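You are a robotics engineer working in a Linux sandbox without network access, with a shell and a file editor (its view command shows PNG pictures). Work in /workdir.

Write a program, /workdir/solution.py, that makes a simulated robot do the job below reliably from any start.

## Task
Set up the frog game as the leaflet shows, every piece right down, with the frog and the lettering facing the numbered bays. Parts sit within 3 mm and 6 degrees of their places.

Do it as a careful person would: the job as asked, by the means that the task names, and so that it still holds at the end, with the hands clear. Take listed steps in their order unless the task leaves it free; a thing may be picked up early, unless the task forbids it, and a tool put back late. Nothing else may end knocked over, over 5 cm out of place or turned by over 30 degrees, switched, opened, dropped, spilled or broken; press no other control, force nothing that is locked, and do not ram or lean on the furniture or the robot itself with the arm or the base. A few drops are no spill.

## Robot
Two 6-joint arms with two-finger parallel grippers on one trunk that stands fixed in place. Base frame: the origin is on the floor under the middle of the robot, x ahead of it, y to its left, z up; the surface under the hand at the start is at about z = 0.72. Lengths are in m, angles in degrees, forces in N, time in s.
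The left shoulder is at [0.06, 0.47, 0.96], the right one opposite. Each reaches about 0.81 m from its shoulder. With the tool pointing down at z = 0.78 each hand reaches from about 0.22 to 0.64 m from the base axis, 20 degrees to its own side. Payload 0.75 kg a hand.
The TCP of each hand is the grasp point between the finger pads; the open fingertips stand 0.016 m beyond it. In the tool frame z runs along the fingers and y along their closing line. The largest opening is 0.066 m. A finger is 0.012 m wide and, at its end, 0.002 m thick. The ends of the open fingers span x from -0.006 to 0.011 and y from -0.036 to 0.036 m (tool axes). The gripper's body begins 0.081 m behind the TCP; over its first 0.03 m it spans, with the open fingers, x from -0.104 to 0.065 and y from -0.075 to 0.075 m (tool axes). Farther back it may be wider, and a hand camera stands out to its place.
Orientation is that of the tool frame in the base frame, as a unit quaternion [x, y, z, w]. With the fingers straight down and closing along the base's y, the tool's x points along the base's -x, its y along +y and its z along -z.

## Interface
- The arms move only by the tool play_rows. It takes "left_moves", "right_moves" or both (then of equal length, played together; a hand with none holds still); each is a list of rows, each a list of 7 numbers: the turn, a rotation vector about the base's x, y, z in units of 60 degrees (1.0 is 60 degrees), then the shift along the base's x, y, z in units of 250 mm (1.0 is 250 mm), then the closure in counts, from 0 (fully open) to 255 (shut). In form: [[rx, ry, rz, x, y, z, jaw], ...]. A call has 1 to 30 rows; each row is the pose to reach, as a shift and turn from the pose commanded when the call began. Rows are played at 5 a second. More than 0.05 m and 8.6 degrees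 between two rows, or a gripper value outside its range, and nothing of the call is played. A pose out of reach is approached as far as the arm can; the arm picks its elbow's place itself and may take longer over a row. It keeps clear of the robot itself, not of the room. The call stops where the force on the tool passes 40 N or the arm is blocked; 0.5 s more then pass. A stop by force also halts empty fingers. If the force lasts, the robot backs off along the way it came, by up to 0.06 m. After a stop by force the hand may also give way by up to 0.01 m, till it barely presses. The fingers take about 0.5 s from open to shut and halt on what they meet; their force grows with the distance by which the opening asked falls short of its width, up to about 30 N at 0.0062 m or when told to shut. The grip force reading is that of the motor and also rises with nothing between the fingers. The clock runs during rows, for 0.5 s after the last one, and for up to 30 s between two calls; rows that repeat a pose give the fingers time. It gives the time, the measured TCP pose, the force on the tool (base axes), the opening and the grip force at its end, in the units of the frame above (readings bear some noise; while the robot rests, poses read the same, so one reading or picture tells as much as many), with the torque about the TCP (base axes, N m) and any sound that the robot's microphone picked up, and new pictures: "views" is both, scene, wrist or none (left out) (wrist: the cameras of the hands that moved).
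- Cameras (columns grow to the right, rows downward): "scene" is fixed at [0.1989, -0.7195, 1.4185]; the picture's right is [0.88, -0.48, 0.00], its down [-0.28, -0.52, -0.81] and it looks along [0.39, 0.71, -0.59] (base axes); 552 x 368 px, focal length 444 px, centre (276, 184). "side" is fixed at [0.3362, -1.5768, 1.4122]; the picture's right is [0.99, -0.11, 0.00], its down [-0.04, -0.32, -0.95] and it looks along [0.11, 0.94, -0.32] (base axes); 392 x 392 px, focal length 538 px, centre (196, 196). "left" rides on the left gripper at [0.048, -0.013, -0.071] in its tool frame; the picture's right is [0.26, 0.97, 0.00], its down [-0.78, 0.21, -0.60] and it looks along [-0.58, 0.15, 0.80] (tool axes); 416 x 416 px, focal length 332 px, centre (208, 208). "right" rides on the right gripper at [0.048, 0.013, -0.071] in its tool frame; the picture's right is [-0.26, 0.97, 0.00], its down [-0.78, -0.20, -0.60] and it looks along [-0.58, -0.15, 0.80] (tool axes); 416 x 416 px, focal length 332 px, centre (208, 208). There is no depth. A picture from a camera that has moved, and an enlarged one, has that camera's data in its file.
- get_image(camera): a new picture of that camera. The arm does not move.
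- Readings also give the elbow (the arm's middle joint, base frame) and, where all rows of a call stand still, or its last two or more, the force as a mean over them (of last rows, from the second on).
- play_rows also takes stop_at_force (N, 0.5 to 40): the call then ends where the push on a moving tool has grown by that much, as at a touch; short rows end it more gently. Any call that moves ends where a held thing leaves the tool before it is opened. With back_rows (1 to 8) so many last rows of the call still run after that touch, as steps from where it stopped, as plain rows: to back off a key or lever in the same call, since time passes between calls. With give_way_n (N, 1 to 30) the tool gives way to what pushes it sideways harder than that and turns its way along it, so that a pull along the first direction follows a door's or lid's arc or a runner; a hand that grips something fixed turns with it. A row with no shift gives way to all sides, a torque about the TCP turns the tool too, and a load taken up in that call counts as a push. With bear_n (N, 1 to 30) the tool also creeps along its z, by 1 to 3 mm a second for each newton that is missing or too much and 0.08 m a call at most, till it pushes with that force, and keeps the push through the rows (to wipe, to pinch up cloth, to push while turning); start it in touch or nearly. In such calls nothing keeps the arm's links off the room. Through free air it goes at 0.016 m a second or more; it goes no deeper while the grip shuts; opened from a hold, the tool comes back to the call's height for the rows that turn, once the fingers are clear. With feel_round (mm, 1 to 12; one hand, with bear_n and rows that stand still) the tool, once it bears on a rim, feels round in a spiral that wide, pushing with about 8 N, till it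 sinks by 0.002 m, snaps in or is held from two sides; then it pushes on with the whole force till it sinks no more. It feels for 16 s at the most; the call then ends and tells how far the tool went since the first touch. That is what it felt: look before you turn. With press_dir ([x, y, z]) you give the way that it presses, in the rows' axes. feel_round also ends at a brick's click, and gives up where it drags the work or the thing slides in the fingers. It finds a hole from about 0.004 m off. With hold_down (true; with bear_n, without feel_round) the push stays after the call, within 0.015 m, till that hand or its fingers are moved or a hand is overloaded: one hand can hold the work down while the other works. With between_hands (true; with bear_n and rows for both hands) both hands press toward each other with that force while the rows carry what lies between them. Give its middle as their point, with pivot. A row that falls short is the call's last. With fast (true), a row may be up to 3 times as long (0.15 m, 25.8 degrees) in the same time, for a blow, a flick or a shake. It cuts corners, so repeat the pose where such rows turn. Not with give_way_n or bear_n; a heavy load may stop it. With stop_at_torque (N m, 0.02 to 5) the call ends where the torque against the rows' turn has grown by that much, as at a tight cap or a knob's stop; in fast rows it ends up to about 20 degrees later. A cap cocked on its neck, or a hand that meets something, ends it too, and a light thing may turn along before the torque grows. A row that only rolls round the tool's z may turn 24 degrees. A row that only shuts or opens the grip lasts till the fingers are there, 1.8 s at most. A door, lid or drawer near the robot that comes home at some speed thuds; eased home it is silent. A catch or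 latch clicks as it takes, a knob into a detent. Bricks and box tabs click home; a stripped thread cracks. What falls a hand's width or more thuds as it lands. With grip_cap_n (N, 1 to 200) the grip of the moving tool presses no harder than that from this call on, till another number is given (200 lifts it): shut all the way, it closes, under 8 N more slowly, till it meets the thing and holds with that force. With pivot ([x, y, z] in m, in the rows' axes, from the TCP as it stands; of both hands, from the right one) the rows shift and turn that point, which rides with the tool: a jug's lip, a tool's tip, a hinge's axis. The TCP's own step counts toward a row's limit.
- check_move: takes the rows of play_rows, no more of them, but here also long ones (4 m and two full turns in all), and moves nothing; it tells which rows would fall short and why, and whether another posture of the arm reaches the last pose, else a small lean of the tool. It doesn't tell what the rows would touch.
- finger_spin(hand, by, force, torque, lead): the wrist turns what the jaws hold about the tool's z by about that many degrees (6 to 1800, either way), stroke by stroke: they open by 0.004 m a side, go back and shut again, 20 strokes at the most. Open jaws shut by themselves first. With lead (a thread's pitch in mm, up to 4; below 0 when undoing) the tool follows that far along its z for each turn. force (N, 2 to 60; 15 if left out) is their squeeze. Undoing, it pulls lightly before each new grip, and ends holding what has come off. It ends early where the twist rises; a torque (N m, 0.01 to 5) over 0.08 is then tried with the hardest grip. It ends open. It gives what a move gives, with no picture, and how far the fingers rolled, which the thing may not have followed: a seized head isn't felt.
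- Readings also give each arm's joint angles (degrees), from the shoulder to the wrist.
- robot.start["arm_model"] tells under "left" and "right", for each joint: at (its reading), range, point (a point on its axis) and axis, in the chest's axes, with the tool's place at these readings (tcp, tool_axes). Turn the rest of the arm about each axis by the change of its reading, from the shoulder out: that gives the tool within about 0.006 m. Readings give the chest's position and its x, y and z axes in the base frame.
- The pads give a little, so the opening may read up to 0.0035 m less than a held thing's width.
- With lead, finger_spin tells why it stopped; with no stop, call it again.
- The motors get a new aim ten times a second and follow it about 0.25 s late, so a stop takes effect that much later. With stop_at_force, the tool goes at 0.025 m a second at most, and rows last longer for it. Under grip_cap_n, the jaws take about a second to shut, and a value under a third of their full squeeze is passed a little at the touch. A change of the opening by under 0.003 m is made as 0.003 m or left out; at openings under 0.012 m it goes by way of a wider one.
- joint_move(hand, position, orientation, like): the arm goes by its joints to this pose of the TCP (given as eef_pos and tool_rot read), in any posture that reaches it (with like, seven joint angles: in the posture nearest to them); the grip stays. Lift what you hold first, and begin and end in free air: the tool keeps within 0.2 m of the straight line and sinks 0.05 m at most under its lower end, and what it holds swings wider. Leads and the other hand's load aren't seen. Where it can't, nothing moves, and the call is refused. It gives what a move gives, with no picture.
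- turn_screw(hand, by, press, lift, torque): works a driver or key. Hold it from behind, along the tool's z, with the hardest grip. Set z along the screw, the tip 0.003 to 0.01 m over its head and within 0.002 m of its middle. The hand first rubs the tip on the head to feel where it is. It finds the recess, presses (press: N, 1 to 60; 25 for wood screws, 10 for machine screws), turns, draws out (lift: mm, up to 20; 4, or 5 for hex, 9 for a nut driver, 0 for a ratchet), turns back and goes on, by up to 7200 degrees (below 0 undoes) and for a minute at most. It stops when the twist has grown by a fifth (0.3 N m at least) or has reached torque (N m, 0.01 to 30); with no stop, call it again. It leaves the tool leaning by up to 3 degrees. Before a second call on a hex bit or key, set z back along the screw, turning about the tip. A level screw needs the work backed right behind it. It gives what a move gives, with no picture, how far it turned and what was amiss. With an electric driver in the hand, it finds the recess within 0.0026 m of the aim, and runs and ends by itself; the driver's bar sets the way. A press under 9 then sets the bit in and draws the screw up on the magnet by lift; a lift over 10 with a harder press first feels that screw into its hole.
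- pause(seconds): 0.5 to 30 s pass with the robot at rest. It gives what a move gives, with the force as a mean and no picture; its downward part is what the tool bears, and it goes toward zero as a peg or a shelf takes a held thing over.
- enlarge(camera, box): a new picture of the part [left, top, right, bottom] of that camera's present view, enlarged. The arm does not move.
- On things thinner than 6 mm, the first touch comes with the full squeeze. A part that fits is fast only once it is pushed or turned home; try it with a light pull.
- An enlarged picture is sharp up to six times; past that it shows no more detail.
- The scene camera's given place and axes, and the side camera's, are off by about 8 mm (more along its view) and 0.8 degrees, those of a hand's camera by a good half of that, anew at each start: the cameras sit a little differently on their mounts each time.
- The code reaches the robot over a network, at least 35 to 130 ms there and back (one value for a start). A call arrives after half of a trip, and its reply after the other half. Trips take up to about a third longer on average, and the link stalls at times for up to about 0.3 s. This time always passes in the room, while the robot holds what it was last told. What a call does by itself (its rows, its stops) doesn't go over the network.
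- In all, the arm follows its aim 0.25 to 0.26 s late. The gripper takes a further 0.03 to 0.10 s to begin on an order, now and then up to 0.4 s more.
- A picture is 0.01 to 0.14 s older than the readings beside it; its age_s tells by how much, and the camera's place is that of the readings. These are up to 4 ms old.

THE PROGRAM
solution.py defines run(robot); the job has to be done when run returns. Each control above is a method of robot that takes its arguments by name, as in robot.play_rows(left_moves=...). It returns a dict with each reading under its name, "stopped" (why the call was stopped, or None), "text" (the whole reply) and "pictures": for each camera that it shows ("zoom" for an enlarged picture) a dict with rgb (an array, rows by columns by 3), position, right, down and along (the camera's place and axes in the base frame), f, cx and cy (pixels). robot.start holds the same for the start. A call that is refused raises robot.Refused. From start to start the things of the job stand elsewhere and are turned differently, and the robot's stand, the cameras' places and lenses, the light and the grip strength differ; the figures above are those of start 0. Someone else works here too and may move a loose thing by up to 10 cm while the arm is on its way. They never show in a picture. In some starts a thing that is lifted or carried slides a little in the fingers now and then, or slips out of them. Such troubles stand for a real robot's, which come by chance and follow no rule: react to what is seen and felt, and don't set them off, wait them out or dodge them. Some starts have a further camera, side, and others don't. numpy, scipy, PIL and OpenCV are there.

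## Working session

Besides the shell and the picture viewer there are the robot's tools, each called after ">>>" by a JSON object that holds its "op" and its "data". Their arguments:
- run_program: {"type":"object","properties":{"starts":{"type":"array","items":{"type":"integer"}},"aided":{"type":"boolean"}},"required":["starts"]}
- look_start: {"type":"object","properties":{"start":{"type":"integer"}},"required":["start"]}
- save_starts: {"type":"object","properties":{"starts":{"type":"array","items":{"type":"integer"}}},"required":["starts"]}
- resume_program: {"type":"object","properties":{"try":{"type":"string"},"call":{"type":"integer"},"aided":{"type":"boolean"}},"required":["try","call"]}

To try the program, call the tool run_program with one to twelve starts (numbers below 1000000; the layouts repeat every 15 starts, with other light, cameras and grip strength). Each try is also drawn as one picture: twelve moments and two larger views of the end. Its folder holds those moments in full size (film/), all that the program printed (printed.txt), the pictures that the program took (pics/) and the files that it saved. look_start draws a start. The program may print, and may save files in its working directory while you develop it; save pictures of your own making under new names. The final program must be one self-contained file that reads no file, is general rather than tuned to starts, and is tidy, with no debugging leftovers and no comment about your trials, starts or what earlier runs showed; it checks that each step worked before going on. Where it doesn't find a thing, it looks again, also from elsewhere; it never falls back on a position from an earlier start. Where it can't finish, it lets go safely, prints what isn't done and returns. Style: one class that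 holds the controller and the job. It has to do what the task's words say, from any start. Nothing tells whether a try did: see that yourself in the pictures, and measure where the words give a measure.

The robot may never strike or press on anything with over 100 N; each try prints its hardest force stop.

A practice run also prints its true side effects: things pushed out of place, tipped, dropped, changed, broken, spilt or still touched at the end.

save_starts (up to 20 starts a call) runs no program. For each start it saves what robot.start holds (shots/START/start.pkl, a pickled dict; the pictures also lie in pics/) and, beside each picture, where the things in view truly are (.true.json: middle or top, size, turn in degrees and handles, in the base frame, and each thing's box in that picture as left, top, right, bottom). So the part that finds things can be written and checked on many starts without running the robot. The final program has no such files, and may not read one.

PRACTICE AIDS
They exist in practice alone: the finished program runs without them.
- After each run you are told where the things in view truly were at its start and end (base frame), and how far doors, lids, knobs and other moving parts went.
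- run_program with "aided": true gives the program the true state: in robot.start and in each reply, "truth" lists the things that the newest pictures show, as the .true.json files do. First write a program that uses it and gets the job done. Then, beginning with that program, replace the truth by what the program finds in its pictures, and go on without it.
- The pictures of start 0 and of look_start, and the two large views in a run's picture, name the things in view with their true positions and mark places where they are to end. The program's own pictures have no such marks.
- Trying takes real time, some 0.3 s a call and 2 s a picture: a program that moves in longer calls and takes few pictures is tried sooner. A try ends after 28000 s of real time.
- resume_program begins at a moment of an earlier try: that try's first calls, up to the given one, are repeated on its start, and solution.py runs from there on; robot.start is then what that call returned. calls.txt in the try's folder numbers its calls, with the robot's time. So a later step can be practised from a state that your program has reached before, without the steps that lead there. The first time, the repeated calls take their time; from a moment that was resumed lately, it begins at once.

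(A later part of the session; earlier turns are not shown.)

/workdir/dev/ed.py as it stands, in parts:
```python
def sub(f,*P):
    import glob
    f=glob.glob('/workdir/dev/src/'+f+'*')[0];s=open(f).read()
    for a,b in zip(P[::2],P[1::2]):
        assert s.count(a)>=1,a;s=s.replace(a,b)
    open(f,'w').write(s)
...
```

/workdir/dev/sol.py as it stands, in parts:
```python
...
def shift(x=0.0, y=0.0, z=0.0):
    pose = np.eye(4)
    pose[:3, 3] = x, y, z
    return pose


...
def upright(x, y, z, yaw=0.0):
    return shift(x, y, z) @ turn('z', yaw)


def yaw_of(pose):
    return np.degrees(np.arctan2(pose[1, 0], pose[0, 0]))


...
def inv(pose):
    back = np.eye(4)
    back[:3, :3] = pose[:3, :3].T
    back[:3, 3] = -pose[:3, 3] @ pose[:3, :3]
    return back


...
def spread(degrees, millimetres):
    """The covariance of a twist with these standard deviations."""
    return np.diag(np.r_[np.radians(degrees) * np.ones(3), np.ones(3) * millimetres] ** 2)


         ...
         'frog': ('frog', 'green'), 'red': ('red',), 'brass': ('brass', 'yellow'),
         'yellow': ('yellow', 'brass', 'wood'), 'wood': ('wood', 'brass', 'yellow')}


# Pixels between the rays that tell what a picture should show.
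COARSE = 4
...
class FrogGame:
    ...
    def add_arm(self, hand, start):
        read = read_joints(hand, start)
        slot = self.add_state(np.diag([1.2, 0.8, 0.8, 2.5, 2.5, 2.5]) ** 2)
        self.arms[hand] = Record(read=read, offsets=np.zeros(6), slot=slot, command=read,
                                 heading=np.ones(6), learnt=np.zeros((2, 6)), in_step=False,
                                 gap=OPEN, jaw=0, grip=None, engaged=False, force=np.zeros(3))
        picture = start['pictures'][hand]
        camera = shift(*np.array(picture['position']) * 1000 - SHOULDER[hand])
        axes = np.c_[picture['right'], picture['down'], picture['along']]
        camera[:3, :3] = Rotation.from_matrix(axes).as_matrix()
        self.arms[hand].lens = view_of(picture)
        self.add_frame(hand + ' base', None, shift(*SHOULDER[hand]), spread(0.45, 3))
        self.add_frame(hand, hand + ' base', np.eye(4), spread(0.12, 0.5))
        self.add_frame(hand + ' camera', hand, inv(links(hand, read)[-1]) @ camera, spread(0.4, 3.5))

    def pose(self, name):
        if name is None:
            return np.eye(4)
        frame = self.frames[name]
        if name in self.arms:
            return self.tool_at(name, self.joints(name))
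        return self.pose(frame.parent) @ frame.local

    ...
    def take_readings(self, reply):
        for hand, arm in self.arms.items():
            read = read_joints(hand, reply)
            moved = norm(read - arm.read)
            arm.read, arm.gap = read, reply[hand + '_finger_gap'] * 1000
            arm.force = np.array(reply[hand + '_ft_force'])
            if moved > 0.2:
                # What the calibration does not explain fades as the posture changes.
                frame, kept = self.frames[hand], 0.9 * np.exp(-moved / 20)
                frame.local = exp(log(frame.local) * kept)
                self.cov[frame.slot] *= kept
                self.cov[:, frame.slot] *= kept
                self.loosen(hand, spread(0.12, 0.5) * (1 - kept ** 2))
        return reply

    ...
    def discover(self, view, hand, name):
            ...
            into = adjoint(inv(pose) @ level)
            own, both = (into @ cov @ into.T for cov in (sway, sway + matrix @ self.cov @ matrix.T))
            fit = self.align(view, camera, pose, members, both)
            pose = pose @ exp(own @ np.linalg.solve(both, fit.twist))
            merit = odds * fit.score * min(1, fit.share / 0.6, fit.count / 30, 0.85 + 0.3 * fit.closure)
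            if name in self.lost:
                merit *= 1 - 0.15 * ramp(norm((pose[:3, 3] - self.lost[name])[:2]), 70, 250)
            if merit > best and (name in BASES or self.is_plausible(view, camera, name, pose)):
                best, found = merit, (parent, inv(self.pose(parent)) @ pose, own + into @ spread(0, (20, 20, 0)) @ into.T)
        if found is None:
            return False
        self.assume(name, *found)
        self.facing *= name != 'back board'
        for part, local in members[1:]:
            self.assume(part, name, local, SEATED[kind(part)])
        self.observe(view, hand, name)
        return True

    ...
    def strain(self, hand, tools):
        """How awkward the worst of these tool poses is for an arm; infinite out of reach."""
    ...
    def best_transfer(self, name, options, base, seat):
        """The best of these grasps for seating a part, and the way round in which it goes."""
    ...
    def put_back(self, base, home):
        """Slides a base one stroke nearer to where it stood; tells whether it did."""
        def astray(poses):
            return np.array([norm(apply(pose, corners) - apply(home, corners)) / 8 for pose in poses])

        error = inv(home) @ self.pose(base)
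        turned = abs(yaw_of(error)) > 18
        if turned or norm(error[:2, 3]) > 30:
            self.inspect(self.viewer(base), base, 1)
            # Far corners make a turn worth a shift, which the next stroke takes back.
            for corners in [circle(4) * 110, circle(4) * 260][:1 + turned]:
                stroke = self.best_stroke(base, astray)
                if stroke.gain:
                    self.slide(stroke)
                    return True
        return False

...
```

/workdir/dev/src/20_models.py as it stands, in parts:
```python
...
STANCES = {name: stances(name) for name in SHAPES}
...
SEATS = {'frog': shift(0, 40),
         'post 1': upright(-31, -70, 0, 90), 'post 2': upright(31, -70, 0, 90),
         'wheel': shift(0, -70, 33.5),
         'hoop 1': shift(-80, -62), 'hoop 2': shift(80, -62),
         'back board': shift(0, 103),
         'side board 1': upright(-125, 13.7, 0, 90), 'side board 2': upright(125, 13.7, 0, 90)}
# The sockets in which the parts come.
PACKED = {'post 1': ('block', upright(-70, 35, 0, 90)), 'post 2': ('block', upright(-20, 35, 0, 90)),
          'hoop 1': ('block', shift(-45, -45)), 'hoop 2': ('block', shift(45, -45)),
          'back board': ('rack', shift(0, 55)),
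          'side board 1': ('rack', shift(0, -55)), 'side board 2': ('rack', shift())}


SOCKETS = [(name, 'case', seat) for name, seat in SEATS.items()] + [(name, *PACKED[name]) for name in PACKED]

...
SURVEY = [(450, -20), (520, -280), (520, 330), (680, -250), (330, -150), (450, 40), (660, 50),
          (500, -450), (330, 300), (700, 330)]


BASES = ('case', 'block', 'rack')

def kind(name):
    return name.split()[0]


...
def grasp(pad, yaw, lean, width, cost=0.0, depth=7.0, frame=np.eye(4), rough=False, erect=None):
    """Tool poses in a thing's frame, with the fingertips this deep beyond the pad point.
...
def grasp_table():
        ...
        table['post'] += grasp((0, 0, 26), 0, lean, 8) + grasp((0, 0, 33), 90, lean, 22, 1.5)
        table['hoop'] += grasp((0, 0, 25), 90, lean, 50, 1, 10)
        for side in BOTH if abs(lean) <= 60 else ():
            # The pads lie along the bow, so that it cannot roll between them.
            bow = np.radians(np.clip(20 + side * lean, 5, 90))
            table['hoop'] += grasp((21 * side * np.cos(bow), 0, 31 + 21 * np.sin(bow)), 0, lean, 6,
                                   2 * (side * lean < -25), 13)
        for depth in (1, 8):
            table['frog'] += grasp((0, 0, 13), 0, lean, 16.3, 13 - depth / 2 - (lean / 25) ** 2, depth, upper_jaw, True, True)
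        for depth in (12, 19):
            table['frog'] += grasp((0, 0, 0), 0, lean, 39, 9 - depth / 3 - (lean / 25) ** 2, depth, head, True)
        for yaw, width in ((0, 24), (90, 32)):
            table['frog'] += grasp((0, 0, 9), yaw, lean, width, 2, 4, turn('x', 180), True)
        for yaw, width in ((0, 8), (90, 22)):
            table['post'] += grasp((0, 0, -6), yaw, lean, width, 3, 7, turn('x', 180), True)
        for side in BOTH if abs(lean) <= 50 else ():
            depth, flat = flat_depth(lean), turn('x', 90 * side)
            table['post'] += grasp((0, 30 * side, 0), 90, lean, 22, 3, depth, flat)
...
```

```bash
cd /workdir && cat dev/src/50_plan.py
```

```text
    # --------------------------------------------------------------------- planning

    def obstacles(self, without):
        """Boxes round all but the named things."""
        room = [(pose, np.array(half), [], 0) for name, pose, half in ROOM if name not in without]
        return room + self.boxes(self.scene(without))

    @staticmethod
    def boxes(scene):
        """A box round each thing, with those of its solids inside; the arms get a wider berth."""
        return [(pose @ shift(*form.centre), form.half,
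                 [(inv(pose @ solid.frame), solid.half, solid.bevels) for solid in form.solids],
                 BERTH * (name in OTHER)) for name, pose, form in scene]

    @staticmethod
    def gaps(points, obstacles, enough):
        """How far each point is from the obstacles, up to a distance that is enough."""
        least = np.full(len(points), float(enough))
        low, high = points.min(0), points.max(0)
        for pose, half, inner, berth in obstacles:
            extent = np.abs(pose[:3, :3]) @ half + enough + berth
            if (pose[:3, 3] - extent > high).any() or (pose[:3, 3] + extent < low).any():
                continue
            near = np.flatnonzero((np.abs(apply(inv(pose), points)) < half + enough + berth).all(1))
            for back, size, bevels in (inner or [(inv(pose), half, ())]) if len(near) else ():
                local = apply(back, points[near])
                beyond = [box_distance(local, size), *(local @ plane[:3] + plane[3] for plane in bevels)]
                least[near] = np.minimum(least[near], np.max(beyond, axis=0) - berth)
        return least

    def clearance(self, points, obstacles, enough=40):
        return self.gaps(points, obstacles, enough).min()

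    def arm_points(self, hand, joints, gap=None):
        parts = self.arm_parts(hand, joints, self.arms[hand].gap if gap is None else gap)
        return np.vstack([apply(pose, form.skin) for _, pose, form in parts])

    def strain(self, hand, tools):
        """How awkward the worst of these tool poses is for an arm; infinite out of reach."""
        worst, last = 0, None
        for tool in tools:
            joints = self.joints_for(hand, tool)
            if joints is None or last is not None and np.abs(joints - last).max() > 70:
                return np.inf
            room = np.minimum(joints - LOWEST, HIGHEST - joints) * [1, 1, 0.7, 1, 1, 1]
            worst, last = max(worst, 3 * (ramp(room, 14, 0) ** 2).sum()), joints
        return worst

    def grasp_cost(self, hand, grip, pose, obstacles):
        """The cost of taking or leaving a thing at this pose with this grasp."""
        tool = pose @ grip.tool
        tools = [tool, tool @ shift(z=-STANDOFF), shift(z=LIFT) @ tool]
        cost = self.strain(hand, tools) if tool[2, 2] < -0.1 else np.inf
        if cost == np.inf or grip.erect not in (None, pose[2, 2] > 0.9):
            return np.inf
        room = min(self.clearance(self.arm_points(hand, self.joints_for(hand, tool), grip.opening), obstacles, 14)
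                   for tool in tools[:2])
        return cost + 4 * ramp(room, 14, 3) ** 2 + self.failures[hand, id(grip)] if room > 3 else np.inf

    @staticmethod
    def load_cost(name, joints):
        """Under the frog's weight, the friction of a stretched arm reads as a collision."""
        spare = joints[2] - LADEN_BEND if name == 'frog' else np.inf
        return 6 * ramp(spare, 6, -4) if spare > -4 else np.inf

    @staticmethod
    def carry_cost(hand, grip, start, goal):
        """Long ways cost, and so does tilting what is only roughly held."""
        ups = [links(hand, joints)[-1][2, :3] for joints in np.linspace(start, goal, 3 * grip.rough)]
        return np.abs(goal - start) @ PACE / 15 + 5 * norm(np.diff(ups, 2, axis=0))

    def pick_options(self, name, ignore=()):
        """Cost, hand and grasp of every way to take a part as it is, the best first."""
        holder = self.frames[name].parent
        if holder in self.arms:
            return [(0, holder, Record(**{**vars(self.arms[holder].grip), 'tool': inv(self.frames[name].local)}))]
        obstacles, pose = self.obstacles([name, *ignore, *self.arms]), self.pose(name)
        options = [(grip.cost + self.grasp_cost(hand, grip, pose, obstacles), hand, grip)
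                   for hand in self.arms for grip in GRASPS[kind(name)]]
        return sorted((option for option in options if option[0] < np.inf), key=lambda option: option[0])

    def best_transfer(self, name, options, base, seat):
        """The best of these grasps for seating a part, and the way round in which it goes."""
        obstacles = self.obstacles([name, *self.arms])
        best = Record(cost=np.inf)
        for cost, hand, grip in options:
            for twin in TWINS[kind(name)] if cost < best.cost and not grip.rough else ():
                pose = self.pose(base) @ seat @ twin
                total = cost + 4 * (pose @ grip.tool)[2, 1] ** 2
                if total < best.cost:
                    total += self.grasp_cost(hand, grip, pose, obstacles)
                if total < best.cost:
                    total += self.load_cost(name, self.joints_for(hand, pose @ grip.tool))
                if total < best.cost:
                    best = Record(cost=total, hand=hand, grip=grip, seat=seat @ twin)
        return best

    def free_sockets(self, name):
        """The empty sockets that a part fits."""
        taken = [self.pose(part)[:3, 3] for part in self.known & set(SEATS) if self.frames[part].parent in BASES]
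        return [(base, seat) for part, base, seat in SOCKETS if kind(part) == kind(name)
                and all(norm(apply(self.pose(base), seat[:3, 3]) - place) > 10 for place in taken)]

    def stopovers(self, name):
        """Places for a part, each as a base or None, a pose in it and a cost."""
        twins = TWINS[kind(name)]
        if 'board' in name or name in PACKED and (self.tries < 5 or self.frames[name].parent not in self.arms):
            yield from ((base, seat @ twin, 0) for base, seat in self.free_sockets(name) for twin in twins)
        crowd = self.obstacles([name, 'table', *self.arms])
        rests = [stance @ twin for stance in STANCES[kind(name)][:4] for twin in twins if np.abs(twin[2, :3]).max() > 0.99]
        count = 2000 if self.is_loose(name) and 'board' not in name else 0
        for spot in self.random.uniform((250, -480, TABLE), (680, 480, TABLE), (count, 3)):
            room = self.clearance(spot[None], crowd, 200) - norm(SHAPES[kind(name)].half[:2])
            for yaw in self.random.uniform(0, 360, 8 * (room > 25)):
                yield None, upright(*spot, yaw) @ self.random.choice(rests), 2 * ramp(room, 70, 25)

    def best_stopover(self, name, options):
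        """Where to put a part so that it can be taken better, by the same hand or the other."""
        obstacles = self.obstacles([name, *self.arms])
        onward = []
        for hand, grip in product(self.arms, GRASPS[kind(name)]):
            costs = [self.best_transfer(name, [(grip.cost, hand, grip)], *place).cost
                     for place in [('case', SEATS[name]), *self.free_sockets(name)]]
            rights = grip.rough and grip.erect is None and 0.6 < abs(grip.tool[0, 2]) < 0.9
            righting = grip.cost + 10 * grip.tool[2, 2] if rights else min(costs)
            onward.append((min(costs[0], 16 + righting), hand, grip))
        onward.sort(key=lambda way: way[0])

        def outlook(pose, enough):
            least = 40 + min(norm(pose[:3, 3] - SHOULDER[hand]) for hand in self.arms) / 25
            for cost, hand, grip in onward:
                if cost < min(least, enough):
                    least = min(least, cost + self.grasp_cost(hand, grip, pose, obstacles))
            return least

        starts = [self.reach(hand, self.pose(name) @ grip.tool) for _, hand, grip in options]
        best, now = Record(cost=np.inf, later=np.inf, gain=0), outlook(self.pose(name), np.inf)
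        for count, (base, local, crowding) in enumerate(self.stopovers(name)):
            if count > 1200 and best.gain > 3:
                break
            pose, later = self.pose(base) @ local, None
            for (cost, hand, grip), start in zip(options, starts):
                tool = pose @ grip.tool
                joints = self.joints_for(hand, tool) if cost < best.cost and tool[2, 2] < -0.2 else None
                if joints is None:
                    continue
                cost += crowding + self.carry_cost(hand, grip, start, joints) + self.load_cost(name, joints)
                if cost < best.cost and later is None:
                    later = outlook(pose, best.cost - options[0][0])
                if cost < best.cost and cost + later < best.cost:
                    cost += later + self.grasp_cost(hand, grip, pose, obstacles)
                    if cost < best.cost:
                        best = Record(cost=cost, later=later, gain=now - later, hand=hand, grip=grip, base=base, seat=local)
        return best

    def best_handover(self, giver, name):
        """A posture in which to hold a board out, and the grasp with which the other hand takes it."""
        taker, crowd = OTHER[giver], self.obstacles([name, *self.arms])
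        onward = [(min(self.best_transfer(name, [(grip.cost, taker, grip)], 'case', SEATS[name]).cost,
                       20 + abs(grip.cost - 4)), grip) for grip in GRASPS[kind(name)] if not grip.rough]
        best = Record(cost=np.inf)
        for spot in self.random.uniform((280, -100, 1000), (430, 100, 1100), (4000, 3)):
            pose = shift(*spot) @ exp(self.random.normal(size=6) * [2, 2, 2, 0, 0, 0])
            tool = pose @ inv(self.frames[name].local)
            effort = self.strain(giver, [tool, tool @ shift(z=-STANDOFF)])
            if effort == np.inf:
                continue
            joints = self.reach(giver, tool)
            skin = np.vstack([self.arm_points(giver, joints), apply(pose, SHAPES[kind(name)].skin)])
            obstacles = crowd + self.boxes(self.arm_parts(giver, joints, self.arms[giver].grip.opening))
            for cost, grip in onward if self.clearance(skin, crowd) > 25 else ():
                if effort + cost < best.cost:
                    cost += effort + self.grasp_cost(taker, grip, pose, obstacles)
                    best = min(best, Record(cost=cost, joints=joints, grip=grip), key=lambda way: way.cost)
        return best

    def best_nudge(self, name):
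        """A way to take a fallen part nearer and into the open without lifting it.

        The shut fingers push it; the round frog can also be dragged in a skew grip."""
        pose, crowd = self.pose(name), self.obstacles([name, *self.arms])
        skin = apply(pose, SHAPES[kind(name)].skin)
        middle, best = skin.mean(0), Record(cost=np.inf)
        drags = {hand: [grip for grip in DRAGS if name == 'frog' and self.grasp_cost(hand, grip, pose, crowd) < np.inf]
                 for hand in self.arms}
        for hand, way, far in product(self.arms, circle(16), (95, 65, 35)):
            end, move = middle + way * far, shift(*way * far)
            before, after = norm([middle, end] - SHOULDER[hand], axis=1)
            if after > max(before, 600) or any(
                    self.clearance(skin + way * step + [0, 0, 6], crowd) < 1 for step in range(10, far, 10)):
                continue
            outlook = max(abs(after - 520) - 60, 0) / 5 - self.clearance(end + [[0, 0, 45]], crowd, 45) / 3
            pad = middle + way * (((skin - middle) @ way).min() - 13)
            pushes = [grip for yaw, lean in product(range(0, 360, 30), (0, 20, 35, 50))
                      for grip in grasp(pad, yaw, lean, 0, 20, flat_depth(lean), inv(pose))]
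            for grip in drags[hand] + pushes:
                cost = outlook + grip.cost
                for share in (0, 1, 0.5):
                    if cost < best.cost:
                        cost += self.grasp_cost(hand, grip, shift(*way * far * share) @ pose, crowd)
                if cost < best.cost:
                    best = Record(cost=cost, hand=hand, grip=grip, move=move)
        return best

    def is_loose(self, name):
        return self.frames[name].parent not in BASES or name not in PACKED or self.pose(name)[2, 2] < 0.9

    def remoteness(self, base, parts, span=SPAN):
        """A function that tells for poses of a base how hard these parts are to seat."""
        def stretch(hand, wrists):
            beyond = np.maximum(norm(wrists - SHOULDER[hand], axis=-1) - span, 0) / 12
            return np.minimum(beyond ** 2, 8 + beyond)

        terms = []
        for name in parts:
            pose, held = self.pose(name), self.frames[name].parent in self.arms
            options = self.pick_options(name)
            hand = options[0][1] if options else 'left' if pose[1, 3] > 0 else 'right'
            costs, wrists = [], []
            known = {id(grip): cost for cost, taker, grip in options if taker == hand}
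            for grip in [options[0][2]] if held else GRASPS[kind(name)]:
                wrist = apply(grip.tool, [0, 0, -HAND])
                seats = np.array([apply(SEATS[name] @ twin, wrist) for twin in TWINS[kind(name)]])
                seats = seats[seats[:, 2] > (130 if name == 'wheel' else 0)]
                if grip.rough or not len(seats):
                    continue
                if base == 'case':
                    cost = known.get(id(grip), grip.cost + 12 + stretch(hand, apply(pose, wrist)))
                    if self.is_loose(name) and min((rest @ grip.tool)[2, 2] for rest in STANCES[kind(name)]) < -0.3:
                        cost = min(cost, grip.cost + 3)
                    costs += [cost] * len(seats)
                    wrists += list(seats)
                else:
                    guess = grip.cost + 4 + stretch(hand, apply(self.pose('case'), seats)).min()
                    costs.append(min(guess, self.best_transfer(name, [(grip.cost, hand, grip)], 'case', SEATS[name]).cost))
                    wrists.append(apply(inv(self.pose(base)) @ pose, wrist))
            terms.append((1 if terms else 3, hand, np.array(costs), np.array(wrists)))

        def measure(poses):
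            return sum(weight * (costs + stretch(hand, wrists @ poses[:, :3, :3].transpose(0, 2, 1)
                                                 + poses[:, None, :3, 3])).min(1)
                       for weight, hand, costs, wrists in terms)
        return measure

    def best_stroke(self, base, measure, ignore=()):
        """The straight pull or push that lowers a measure of a base's pose the most."""
        family, start = self.family(base), self.pose(base)
        now, strokes = measure(start[None])[0], []
        for member in [base] if base == 'case' else family:
            local = inv(start) @ self.pose(member)
            for handle, way in product(HANDLES.get(kind(member), ()), circle(24)):
                pad, poses = apply(local, handle.pad), [start]
                while len(poses) < (26 if handle.inward is None else 13):
                    if handle.inward is not None and poses[-1][:3, :3] @ handle.inward @ way < 0.94:
                        break
                    point = apply(poses[-1], pad)
                    lever = (point - poses[-1][:3, 3]) * [1, 1, 0]
                    swing = np.cross(lever, 10 * way)[2] / (lever @ lever + (0.9 * norm(SHAPES[base].half[:2])) ** 2)
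                    poses.append(upright(*point + 10 * way, np.degrees(swing)) @ shift(*-point) @ poses[-1])
                gains = now - measure(np.array(poses)) - 0.08 * np.arange(len(poses))
                gains[:3] = 0
                strokes.append((gains, poses, member, local, handle))
        crowd = self.obstacles([*family, *ignore, 'table', *self.arms])
        skin = np.vstack([apply(inv(start) @ self.pose(name), SHAPES[kind(name)].skin[::3]) for name in family])
        needed = min(15, self.clearance(apply(start, skin), crowd) - 4)
        best = Record(gain=0, worth=0)
        for gains, poses, member, local, handle in sorted(strokes, key=lambda stroke: -stroke[0].max()):
            if gains.max() <= max(best.worth, 1.5):
                break
            free = next((i for i, pose in enumerate(poses)
                         if self.clearance(apply(pose, skin), crowd, 15) < needed), len(poses))
            for hand, grip in product(self.arms, handle.grips):
                tools = [pose @ local @ grip.tool for pose in poses[:free]]
                reached = next((i for i, tool in enumerate(tools) if self.strain(hand, [tools[0], tool]) == np.inf), free)
                if self.held(hand) or reached < 2 or gains[:reached].max() <= best.worth:
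                    continue
                last = gains[:reached].argmax()
                cost = (grip.cost + self.grasp_cost(hand, grip, start @ local, self.obstacles([member, *self.arms]))
                        + self.grasp_cost(hand, grip, poses[last] @ local, crowd))
                worth = gains[last] / (1 + cost / 40 + self.failures[hand, id(handle)])
                if worth > best.worth:
                    best = Record(gain=gains[last], worth=worth, base=base, member=member, hand=hand,
                                  handle=handle, grip=grip, move=poses[last] @ inv(start))
        return best
```

```bash
cd /workdir && cat dev/src/70_handle.py; grep -n "force" dev/debug.py dev/ksim.py | head -20; cat dev/build.py
```

```text
    # --------------------------------------------------------------------- handling

    def confirm(self, hand, name):
        """Looks at a thing and what it rides on, and breaks off if it has been moved."""
        before, root = self.pose(name), self.root(name)
        points = self.landmarks(name)
        view = self.picture(hand, np.vstack([points, points.mean(0) + circle(8) * 45]))
        seen = self.observe(view, hand, root)
        if seen and root != name and self.observe(view, hand, name) is False and self.is_loose(name):
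            self.lose(name)
        if seen is False or name not in self.known or norm((self.pose(name) - before)[:3, 3]) > 8:
            raise Setback(f'the {name} is not where it was')

    def close_in(self, hand, name, grip):
        """Brings the open fingers round a thing, watching that it stays, and shuts them."""
        def tool(back):
            return self.pose(name) @ grip.tool @ shift(z=-back)

        arm = self.arms[hand]
        self.failures[hand, id(grip)] += 1
        self.make_way(hand, self.line(hand, tool(STANDOFF), tool(0), 200))
        self.travel(hand, self.reach(hand, tool(STANDOFF)), gap=grip.opening)
        self.confirm(hand, name)
        arm.grip, arm.engaged = grip, True
        self.glide(hand, tool(STANDOFF - 20))
        self.confirm(hand, name)
        self.settle(hand, tool(0))
        if name in PACKED and abs(self.pose(name)[2, 1]) > 0.95 and not self.held(OTHER[hand]):
            # The fingertips touch down beside a part that lies flat.
            self.follow(hand, self.commands(hand, self.line(hand, self.pose(hand), shift(z=-2) @ tool(0), 5)))
        if grip.width:
            self.set_gap(hand, 0, 5)
            if arm.gap < grip.width / 4 and name in self.pending() and name != self.held(OTHER[hand]):
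                self.lose(name)
            if not max(0.9 * grip.width - 1.6, 0.6) < arm.gap < grip.width + 3 + 6 * (grip.rough or name == 'case'):
                raise Setback(f'the fingers did not close on the {name} as they should')
        self.failures[hand, id(grip)] -= 1

    def let_go(self, hand):
        """Opens the fingers and draws them back the way they came."""
        arm = self.arms[hand]
        self.relax(hand)
        self.set_gap(hand, arm.grip.opening)
        arm.engaged = False
        ways = [self.pose(hand) @ shift(z=-STANDOFF * share) for share in (1, 0.8, 0.6, 0.4)]
        self.glide(hand, next((tool for tool in ways if self.joints_for(hand, tool, LEEWAY) is not None), ways[-1]), 40)

    def draw_in(self, hand):
        """Drags a heavy part along the table till the elbow is bent enough to lift it."""
        start = self.pose(hand)
        bend = LADEN_BEND + 10 * norm(start[:2, 2])
        inward = unit(SHOULDER[hand] - apply(start, [0, 0, -HAND]))[:2]
        for _ in range(4):
            if self.joints(hand)[2] > bend:
                break
            ways = (shift(*inward * far, 3) @ start for far in range(5, 200, 5))
            tool = next(tool for tool in ways if self.reach(hand, tool)[2] > bend + 4)
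            self.play(hand, self.commands(hand, self.line(hand, self.pose(hand), tool, 15)))

    def clasp(self, hand, name, grip):
        """Grips a part, which from then on rides with the hand."""
        root = self.root(name)
        self.close_in(hand, name, grip)
        # The pads square the part up; along them it stays as it stood.
        askew = log(inv(self.pose(hand)) @ self.pose(name) @ grip.tool) * [0, 1, 0, 1, 0, 1]
        into = adjoint(grip.tool)
        cov = into @ spread(4 if grip.rough else 1.5, (1, 0.6, 1)) @ into.T
        if root == 'frog':
            self.draw_in(hand)
        self.loosen(root, spread((0, 0, 1), (2, 2, 0)))
        self.assume(name, hand, exp(askew) @ inv(grip.tool), cov)
        self.lost.pop(name, None)
        self.tries = 0

    def take(self, hand, name, grip):
        """Grips a part and lifts it clear."""
        base, seat = self.frames[name].parent, self.frames[name].local
        self.clasp(hand, name, grip)
        start = self.pose(hand)
        self.glide(hand, shift(z=PEG + 3) @ start, 8)
        # What lay on its side may swing down in a rough grasp.
        hangs = (grip.rough or name == 'frog') and abs(self.pose(name)[2, 2]) < 0.6
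        self.glide(hand, shift(z=LIFT - PEG + 30 * hangs) @ self.pose(hand))
        if base and (self.pose(hand) - start)[2, 3] < PEG + 8:
            self.glide(hand, start, 10)
            self.failures[hand, id(grip)] += 1
            self.assume(name, base, seat, spread(4, 3))
            raise Setback(f'the {name} does not come free')
        self.arms[hand].engaged = False
        if hangs:
            self.check_hold(hand, name)

    def hand_over(self, giver, name, way):
        """Passes the held part to the other hand."""
        if way.cost == np.inf:
            raise Setback(f'the other hand cannot take the {name}')
        self.travel(OTHER[giver], REST, False)
        self.travel(giver, way.joints)
        self.check_hold(giver, name)
        self.clasp(OTHER[giver], name, way.grip)
        self.let_go(giver)
        self.arms[OTHER[giver]].engaged = False
        self.travel(giver, REST, False)

    def surroundings(self, name, base):
        """Points on a part, and round it on the base below."""
        points = self.landmarks(name)
        below = np.vstack([points[:10], points.mean(0) + circle(10) * 55])
        below[:, 2] = self.pose(base)[2, 3] if base else TABLE
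        return np.vstack([points, below])

    def watch(self, hand, name, base, earlier):
        """Has the other hand look, from a new side, at a part and the base under it."""
        viewer, points = OTHER[hand], self.surroundings(name, base)
        form = SHAPES[kind(name)]
        size = norm(form.half)
        if not any(self.face(viewer, points, (190 + size, far + size), (low, 60), earlier, [name], form.paint)
                   for far, low in ((320, 22), (560, 15))):
            return None
        earlier.append(self.joints(viewer))
        view = self.picture(viewer, points)
        if base and self.observe(view, viewer, base) is False:
            raise Setback(f'the {base} is not where it was')
        seen = self.observe(view, viewer, name)
        return self.find_swung(view, hand, name) if seen is False else seen

    def find_swung(self, view, hand, name):
        """Seeks a part that has swung between the pads."""
        pinch, camera = self.pose(hand) @ shift(z=TIP - 4), self.pose(OTHER[hand] + ' camera')
        poses = [pinch @ turn('y', angle) @ inv(pinch) @ self.pose(name) for angle in range(-84, 85, 12)]
        fits = [self.align(view, camera, pose, self.members(name), self.slack(name) + spread(3, 4)) for pose in poses]
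        fit, pose = max(zip(fits, poses), key=lambda trial: trial[0].matched)
        if fit.score < 0.65:
            return False
        self.assume(name, hand, inv(self.pose(hand)) @ pose @ exp(fit.twist), self.slack(name) + spread(2, 3))
        return self.observe(view, OTHER[hand], name)

    def check_hold(self, hand, name):
        """Looks how a part sits in the fingers, and breaks off if it has swung."""
        before, earlier = self.frames[name].local, []
        for _ in range(4):
            seen = self.watch(hand, name, None, earlier)
            if seen:
                break
        if seen is False or np.degrees(norm(log(inv(before) @ self.frames[name].local)[:3])) > 12:
            raise Setback(f'the {name} has turned in the fingers')

    def work_in(self, hand, name, goal, entry):
        """Lowers a part into its seat, circling a little so that it finds its way in."""
        point, against = goal[:3, 3], np.zeros(2)
        steps, tool = self.wrist_steps(hand, point), goal @ inv(self.frames[name].local)

        def height():
            return self.pose(name)[2, 3] - point[2]

        def press(top, bottom, radius, rows):
            drift = (self.pose(hand) - tool)[:2, 3]
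            against[:] -= unit(drift) * np.clip(norm(drift) - 1, 0, 3)
            path = [self.reach(hand, shift(*against, top + (bottom - top) * share) @ tool) for share in eased(rows)]
            commands = self.commands(hand, path)
            commands[:, 3:] = (path + self.neutral(hand) - self.joints(hand))[:, 3:]
            phase = np.arange(rows) * 2 * np.pi / 7
            circling = np.c_[np.cos(phase), np.sin(phase), 0.4 * np.sin(phase * 0.62)] * radius
            circling *= ramp(np.minimum(np.arange(rows) + 1, np.arange(rows)[::-1]), 0, 4)[:, None]
            self.follow(hand, commands + circling @ steps.T, 2)

        aim = entry - 5
        press(height(), aim, 1.5, 24)
        for radius in (3, 4.5):
            if height() > entry - 3:
                press(aim, aim - 1, radius, 28)
                aim -= 1
        if height() > entry - 3:
            return
        press(aim, -1.5, 1.5, 24)
        for depth in (1.5, 4.5):
            if height() > 0.8:
                press(-depth, -depth - 3, 2.5, 18)

    def glance(self, hand, name, base):
        """Looks at a part and the base under it with both cameras, from where they are.

        Tells whether they agree with its being there."""
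        self.loosen(name, self.slack(name) / 100)
        seen = []
        for viewer in (OTHER[hand], hand):
            view = self.picture(viewer, self.surroundings(name, base))
            self.observe(view, viewer, base)
            seen.append(self.observe(view, viewer, name))
        return True in seen or False not in seen

    def doubt(self, name, other):
        """The standard deviation of a thing's place as seen from another, in its worst direction."""
        matrix = self.relative(name, other)[3:]
        return np.sqrt(np.linalg.eigvalsh(matrix @ self.cov @ matrix.T)[-1])

    def seat(self, hand, name, base, seat):
        """Carries the held part over its seat, lines it up by sight and puts it in."""
        def tool(lift):
            # A side board comes down a little way off the back board.
            away = shift(x=-0.5 * (lift - entry - 4) * (kind(name) == 'side'))
            return shift(z=lift) @ self.pose(base) @ seat @ away @ inv(self.frames[name].local)

        entry, earlier, sighted = 12 if name == 'wheel' else PEG, [], False
        self.make_way(hand, self.line(hand, tool(LIFT), tool(0), 200))
        self.travel(hand, self.reach(hand, tool(LIFT)))
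        self.arms[hand].engaged = True
        self.loosen(name, self.slack(name) / 50)
        for _ in range(7):
            seen = self.watch(hand, name, base, earlier)
            if seen is False:
                self.loosen(name, self.slack(name))
            if seen:
                self.glide(hand, tool(entry + (10 if sighted else 16)))
                if sighted and self.glance(hand, name, base) and self.doubt(name, base) < 1.1:
                    break
            sighted = sighted or seen
        else:
            raise Setback(f'cannot make out how the {name} sits in the fingers')
        self.settle(hand, tool(entry + 4))
        self.work_in(hand, name, self.pose(base) @ seat, entry)
        self.loosen(base, spread((0, 0, 0.2), (0.5, 0.5, 0)))
        seen = self.glance(hand, name, base)
        miss = (self.pose(name) - self.pose(base) @ seat)[:3, 3]
        if not seen or norm(miss[:2]) > 3.5 or miss[2] > entry / 3:
            raise Setback(f'the {name} did not go in')
        self.assume(name, base, seat, SEATED[kind(name)] + spread(0.5, (0.3, 0.3, 1.5)))
        self.let_go(hand)
        if not self.glance(hand, name, base) or not self.sits(name, base, seat):
            self.loosen(name, self.slack(name))
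            self.inspect(hand, name, 3)
            if not self.sits(name, base, seat):
                raise Setback(f'the {name} is not right down')

    def sits(self, name, base, seat):
        miss = (self.frames[name].local - seat)[:3, 3]
        return self.frames[name].parent == base and norm(miss[:2]) < 3 and miss[2] < 2

    def stand(self, hand, name, pose):
        """Sets the held part down on the table."""
        def tool(lift):
            return shift(z=lift) @ pose @ inv(self.frames[name].local)

        self.make_way(hand, self.line(hand, tool(LIFT), tool(0), 200))
        self.travel(hand, self.reach(hand, tool(LIFT)))
        if self.tries < 2:
            self.check_hold(hand, name)
        self.arms[hand].engaged = True
        self.glide(hand, tool(8), 30 if self.tries < 2 else 10)
        self.follow(hand, self.commands(hand, self.line(hand, self.pose(hand), tool(-3), 5)))
        self.assume(name, None, pose, spread((0.05, 0.05, 4), (3, 3, 0.2)) if pose[2, 2] > 0.99 else spread(4, 3))
        self.let_go(hand)

    def nudge(self, name):
        """Pushes a fallen part along, after which it has to be found again."""
        push = self.best_nudge(name)
        if push.cost == np.inf:
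            raise Setback(f'cannot get at the {name}')
        self.close_in(push.hand, name, push.grip)
        self.glide(push.hand, push.move @ self.pose(push.hand), 20)
        self.lose(name)
        self.lost[name] = (push.move @ self.pose(name))[:3, 3]
        self.let_go(push.hand)

    def slide(self, stroke):
        """Pulls or pushes a base along the table."""
        hand, base = stroke.hand, stroke.base
        self.travel(OTHER[hand], REST, False)
        self.close_in(hand, stroke.member, stroke.grip)
        start = self.pose(base)
        self.homes.setdefault(base, start)
        self.failures[hand, id(stroke.handle)] += 0.5
        if not stroke.grip.width:
            self.glide(hand, self.pose(hand) @ shift(z=PUSH_GAP - 6), 20)
        tool = self.pose(hand)
        way = (stroke.move @ tool - tool)[:3, 3]
        path = self.line(hand, tool, shift(*unit(way) * (2 if stroke.grip.width else 6)) @ stroke.move @ tool, 25)
        path = np.pad(path, ((4, 5), (0, 0)), 'edge')
        # The arm leans into the drag and lifts a little; else it would press the base down.
        drag = TABLE_FRICTION * self.weight(base) * (unit(way) + [0, 0, 0.3])
        leads = [give(hand, joints, drag * min(row / 8, 1)) for row, joints in enumerate(path)]
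        self.play(hand, self.commands(hand, path) + leads)
        moved = self.pose(hand) @ inv(tool) @ start
        self.assume(base, None, upright(*moved[:2, 3], TABLE, yaw_of(moved)) @ STANCES[base][0],
                    spread((0.05, 0.05, 8), (15, 15, 0.2)))
        self.let_go(hand)
        if not self.observe(self.picture(hand), hand, base):
            self.inspect(self.viewer(base), base, 1)
        if (self.pose(base) @ inv(start) @ tool - tool)[:3, 3] @ way > 0.5 * way @ way:
            self.failures[hand, id(stroke.handle)] -= 0.5

dev/debug.py:34:            if r.get('stopped') or odd: dbg('REPLY', k, r.get('stopped'), odd, r.get('left_ft_force'), r.get('right_ft_force'))
dev/debug.py:60:_wrap('glide', lambda g, r, t, hand, tool, *a: dbg('glide', hand, (g.tool_at(hand, g.joints(hand)) - tool)[:3, 3], g.arms[hand].force))
dev/debug.py:82:_wrap('work_in', lambda g, r, t, h, n, goal, e: dbg('WORKED', n, r, log(inv(goal) @ g.pose(n)) * _U, g.arms[h].force))
dev/debug.py:89:_wrap('draw_in', lambda g, r, t, h: dbg('DRAWN', g.joints(h).round(), g.arms[h].force))
import glob,sys
def source(extra=()):
    return ''.join(open(f).read() for f in sorted(glob.glob('/workdir/dev/src/*.py')))+''.join('\n'+open(f).read() for f in extra)
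if __name__=='__main__':
    open('/workdir/solution.py','w').write(source(sys.argv[1:]))
    open('/workdir/dev/sol.py','w').write(source())
```

```bash
cd /workdir && cp -r dev/src keep/src_044pre && awk 'length>120{print FILENAME": "FNR": "length}' dev/src/*.py; awk 'length>110' dev/src/*.py | wc -l; awk 'length>100' dev/src/*.py | wc -l; sed -n 20,45p dev/debug.py; cat dev/ed.py
```

```text
dev/src/20_models.py: 294: 126
dev/src/45_look.py: 92: 122
dev/src/50_plan.py: 110: 123
dev/src/50_plan.py: 153: 124
dev/src/50_plan.py: 235: 123
dev/src/50_plan.py: 274: 122
45
113
    for t in _D.truth:
        n = [k for k in ('case', 'block', 'rack', 'frog', 'wheel') if _TN[k] in t['name']]
        if n:
            c = np.array(t['centre']) * 1000; o = _D.at.get(n[0], c); _D.at[n[0]] = c
            if norm(c - o) > 4 and g.frames[n[0]].parent is None: dbg('TRUEMOVE', n[0], o, c, t['yaw'], t['tilt'])
class Spy:
    def __init__(s, robot): s.r = robot; s.start = robot.start; s.Refused = robot.Refused
    def __getattr__(s, k):
        def f(**kw):
            try: r = getattr(s.r, k)(**kw)
            except s.Refused as e:
                dbg('REFUSED', k, e); raise
            _D.calls += 1; _D.time = r.get('time', _D.time)
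            odd = {x: r[x] for x in r if x not in s.start and x != 'truth' and not any(w in x for w in ('mean', 'allow', 'taken', 'times;', 'stops so'))}
            if r.get('stopped') or odd: dbg('REPLY', k, r.get('stopped'), odd, r.get('left_ft_force'), r.get('right_ft_force'))
            if r['pictures']:
                _D.n += 1; g = _D.g; _D.truth = r.get('truth', []); _moved(g)
                st = _state(g)
                pickle.dump(dict(n=_D.n, call=_D.calls, cam=kw.get('camera'), pic=list(r['pictures'].values())[0], truth=_D.truth, state=st), _D.pics); _D.pics.flush()
            return r
        return f
_TN = {'case': 'game case', 'block': 'block', 'rack': 'rack', 'frog': 'iron', 'post': 'post', 'wheel': 'wheel', 'hoop': 'hoop', 'back': 'back', 'side': 'side'}
def _err(g, name):
    T = [t for t in _D.truth if _TN[kind(name)] in t['name']]
    if not T: return ''
    c = apply(g.pose(name), SHAPES[kind(name)].centre); t = min(T, key=lambda t: norm(np.array(t['centre']) * 1000 - c))
def sub(f,*P):
    import glob
    f=glob.glob('/workdir/dev/src/'+f+'*')[0];s=open(f).read()
    for a,b in zip(P[::2],P[1::2]):
        assert s.count(a)>=1,a;s=s.replace(a,b)
    open(f,'w').write(s)
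def method(name,text):
    """replace a whole method or function"""
    import glob,re
    for f in glob.glob('/workdir/dev/src/*.py'):
        s=open(f).read();m=re.search(r'^( *)def %s\('%name,s,re.M)
        if m and len(m.group(1))<=4:
            e=re.search(r'^ {0,%d}\S'%len(m.group(1)),s[s.index('\n',m.start())+1:],re.M)
            e=len(s) if not e else s.index('\n',m.start())+1+e.start()
            open(f,'w').write(s[:m.start()]+(text.strip('\n')+('\n\n' if m.group(1) else '\n\n\n') if text else '')+s[e:]);return
    raise KeyError(name)
```

```bash
cd /workdir && cat > tmp/e.py <<'EOF'
import sys; sys.path.insert(0,'dev')
from ed import *
sub('30', ", engaged=False, force=np.zeros(3))", ", engaged=False)",
 "            arm.force = np.array(reply[hand + '_ft_force'])\n", "")
sub('20', """            table['frog'] += grasp((0, 0, 13), 0, lean, 16.3, 13 - depth / 2 - (lean / 25) ** 2, depth, upper_jaw, True, True)
""", """            cost = 13 - depth / 2 - (lean / 25) ** 2
            table['frog'] += grasp((0, 0, 13), 0, lean, 16.3, cost, depth, upper_jaw, True, True)
""",
"""upright(-20, 35, 0, 90)),
          'hoop 1'""", """upright(-20, 35, 0, 90)),
          'hoop 1'""",
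"""('rack', shift())}


SOCKETS""", """('rack', shift())}

SOCKETS""",
"""(700, 330)]


BASES""", """(700, 330)]

BASES""")
sub('25', """'brass', 'yellow')}


# Pixels""", """'brass', 'yellow')}

# Pixels""")
sub('45', """                best, found = merit, (parent, inv(self.pose(parent)) @ pose, own + into @ spread(0, (20, 20, 0)) @ into.T)
""", """                cov = own + into @ spread(0, (20, 20, 0)) @ into.T
                best, found = merit, (parent, inv(self.pose(parent)) @ pose, cov)
""")
sub('50', """        rests = [stance @ twin for stance in STANCES[kind(name)][:4] for twin in twins if np.abs(twin[2, :3]).max() > 0.99]
""", """        rests = [stance @ twin for stance in STANCES[kind(name)][:4]
                 for twin in twins if np.abs(twin[2, :3]).max() > 0.99]
""",
"""                        best = Record(cost=cost, later=later, gain=now - later, hand=hand, grip=grip, base=base, seat=local)
""", """                        best = Record(cost=cost, later=later, gain=now - later,
                                      hand=hand, grip=grip, base=base, seat=local)
""",
"""                    costs.append(min(guess, self.best_transfer(name, [(grip.cost, hand, grip)], 'case', SEATS[name]).cost))
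""", """                    transfer = self.best_transfer(name, [(grip.cost, hand, grip)], 'case', SEATS[name])
                    costs.append(min(guess, transfer.cost))
""",
"""                reached = next((i for i, tool in enumerate(tools) if self.strain(hand, [tools[0], tool]) == np.inf), free)
""", """                reached = next((i for i, tool in enumerate(tools)
                                if self.strain(hand, [tools[0], tool]) == np.inf), free)
""")
sub('80', """        turned = abs(yaw_of(error)) > 18
        if turned or norm(error[:2, 3]) > 30:""", """        turned = abs(yaw_of(error))
        if turned > 18 or norm(error[:2, 3]) > 30:""", "[:1 + turned]", "[:1 + (turned > 24)]")
s=open('dev/debug.py').read()
s=s.replace(", g.arms[hand].force))","))").replace(", g.arms[h].force))","))")
open('dev/debug.py','w').write(s)
EOF
python3 tmp/e.py && python3 dev/build.py && python3 -c "import solution" && cat dev/ksim.py | head -80
```

```text
from tools import *
import traceback
class K(FrogGame):
    def inspect(s,*a):pass
    def seek(s,*a):pass
    def review(s):pass
    def travel(s,*a,**k):pass
    def withdraw(s):pass
    def take(s,h,n,grip):
        s.log.append(f"{h[0]}:{n.replace(' board','')}({grip.cost:.0f}{'r' if grip.rough else ''})");s.assume(n,h,inv(grip.tool),spread(0,0));s.arms[h].grip=grip;s.tries=0
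    def seat(s,h,n,b,seat): s.assume(n,b,seat,spread(0,0));s.log+=['via '+b]*int(b!='case' or norm((seat-SEATS[n])[:3,3])>1)
    def hand_over(s,h,n,w):
        if w.cost==np.inf: raise Setback('no handover')
        s.log.append('HO%.0f'%w.cost);s.take(OTHER[h],n,w.grip)
    def stand(s,h,n,p): s.assume(n,None,p,spread(0,0));s.log.append('stand%d,%d'%tuple(p[:2,3]))
    def take_stock(s):pass
    def nudge(s,n):
        p=s.best_nudge(n)
        if p.cost==np.inf or not s.is_loose(n): raise Setback('no nudge')
        P=p.move@s.pose(n);c=apply(P,SHAPES[kind(n)].centre);b=next((b for b in BASES if s.overhang(c,b)<0),None);s.log.append('nudge%d,%d'%tuple(c[:2]))
        if not b and kind(n)!='frog':
            st=min(STANCES[kind(n)],key=lambda t:norm(t[2,:3]-P[2,:3]));P=upright(*c[:2],720,yaw_of(P@inv(st))+s.random.normal()*20)@st
            while s.clearance(apply(P,SHAPES[kind(n)].skin),s.obstacles([n,'table',*s.arms]))<0:P=shift(*unit(p.move[:3,3])*3)@P
        s.assume(n,b,inv(s.pose(b))@P,spread(0,0))
    def slide(s,k):
        s.homes.setdefault(k.base,s.pose(k.base));P=k.move@s.pose(k.base);s.frames[k.base].local=P
        s.log.append(f"[{k.hand[0]} {'pull' if k.grip.width else 'push'} {k.base} {P[0,3]:.0f},{P[1,3]:.0f},{yaw_of(P):.0f}]")
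for k in map(int,sys.argv[1:]):
    g=game();g.__class__=K;g.log=[];layout(g,k%15);t=time.time()
    try:g.run()
    except Setback as e:g.log.append('FAIL '+str(e))
    except Exception:traceback.print_exc()
    print(k,' '.join(g.log[:40]),{b:int(norm((g.pose(b)-h)[:2,3])) for b,h in g.homes.items()},round(time.time()-t),flush=True)
```

```bash
cd /workdir/dev && (OMP_NUM_THREADS=1 timeout 500 python3 ksim.py 1 3 > ../tmp/k1.txt 2>&1 &  OMP_NUM_THREADS=1 timeout 500 python3 ksim.py 11 5 > ../tmp/k2.txt 2>&1; wait); cat ../tmp/k1.txt ../tmp/k2.txt; cd ..; grep -c "dbg\|truth\|pickle\|open(" solution.py
```

```text
Traceback (most recent call last):
  File "/workdir/dev/ksim.py", line 1, in <module>
    from tools import *
  File "/workdir/dev/tools.py", line 2, in <module>
    import build;open('dev/sol.py','w').write(build.source())
                 ~~~~^^^^^^^^^^^^^^^^^^
FileNotFoundError: [Errno 2] No such file or directory: 'dev/sol.py'
Traceback (most recent call last):
  File "/workdir/dev/ksim.py", line 1, in <module>
    from tools import *
  File "/workdir/dev/tools.py", line 2, in <module>
    import build;open('dev/sol.py','w').write(build.source())
                 ~~~~^^^^^^^^^^^^^^^^^^
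FileNotFoundError: [Errno 2] No such file or directory: 'dev/sol.py'
0
```

```bash
cd /workdir && (OMP_NUM_THREADS=1 timeout 500 python3 dev/ksim.py 1 3 > tmp/k1.txt 2>&1 &  OMP_NUM_THREADS=1 timeout 500 python3 dev/ksim.py 11 5 > tmp/k2.txt 2>&1; wait); cat tmp/k1.txt tmp/k2.txt
```

```text
The game is set up.
1 r:frog(1) r:post 2(4) r:post 1(1) r:wheel(1) [l pull case 357,-110,112] r:hoop 2(0) r:hoop 1(0) [l pull rack 523,423,-85] l:back(1) [l pull case 346,138,107] l:side 1(0) l:side 2(0) [l push rack 635,385,-90] [l push rack 662,297,-73] [l pull case 444,-8,79] [r pull case 467,-44,84] {'case': 3, 'rack': 1} 7
The game is set up.
3 [l pull case 350,-14,12] r:frog(3r) stand602,-399 r:frog(1) r:post 2(0) r:post 1(0) r:wheel(4) r:hoop 2(0) r:hoop 1(0) l:back(0) l:side 2(1) l:side 1(0) [l pull case 462,79,-3] [l push case 556,47,-5] {'case': 15} 9
The game is set up.
11 [l pull case 354,20,-71] r:frog(3r) stand661,-358 r:frog(1) r:post 1(0) r:post 2(0) r:wheel(0) r:hoop 1(1) r:hoop 2(0) l:back(0) [l pull case 408,97,-91] l:side 2(2) l:side 1(0) [l pull case 463,17,-102] {'case': 15} 10
The game is set up.
5 r:frog(1) r:post 2(0) r:post 1(0) r:wheel(1) r:hoop 2(1) r:hoop 1(0) l:back(6) [l pull case 367,180,-16] l:side 2(1) l:side 1(3) [l pull case 373,-11,14] {'case': 0} 3
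```

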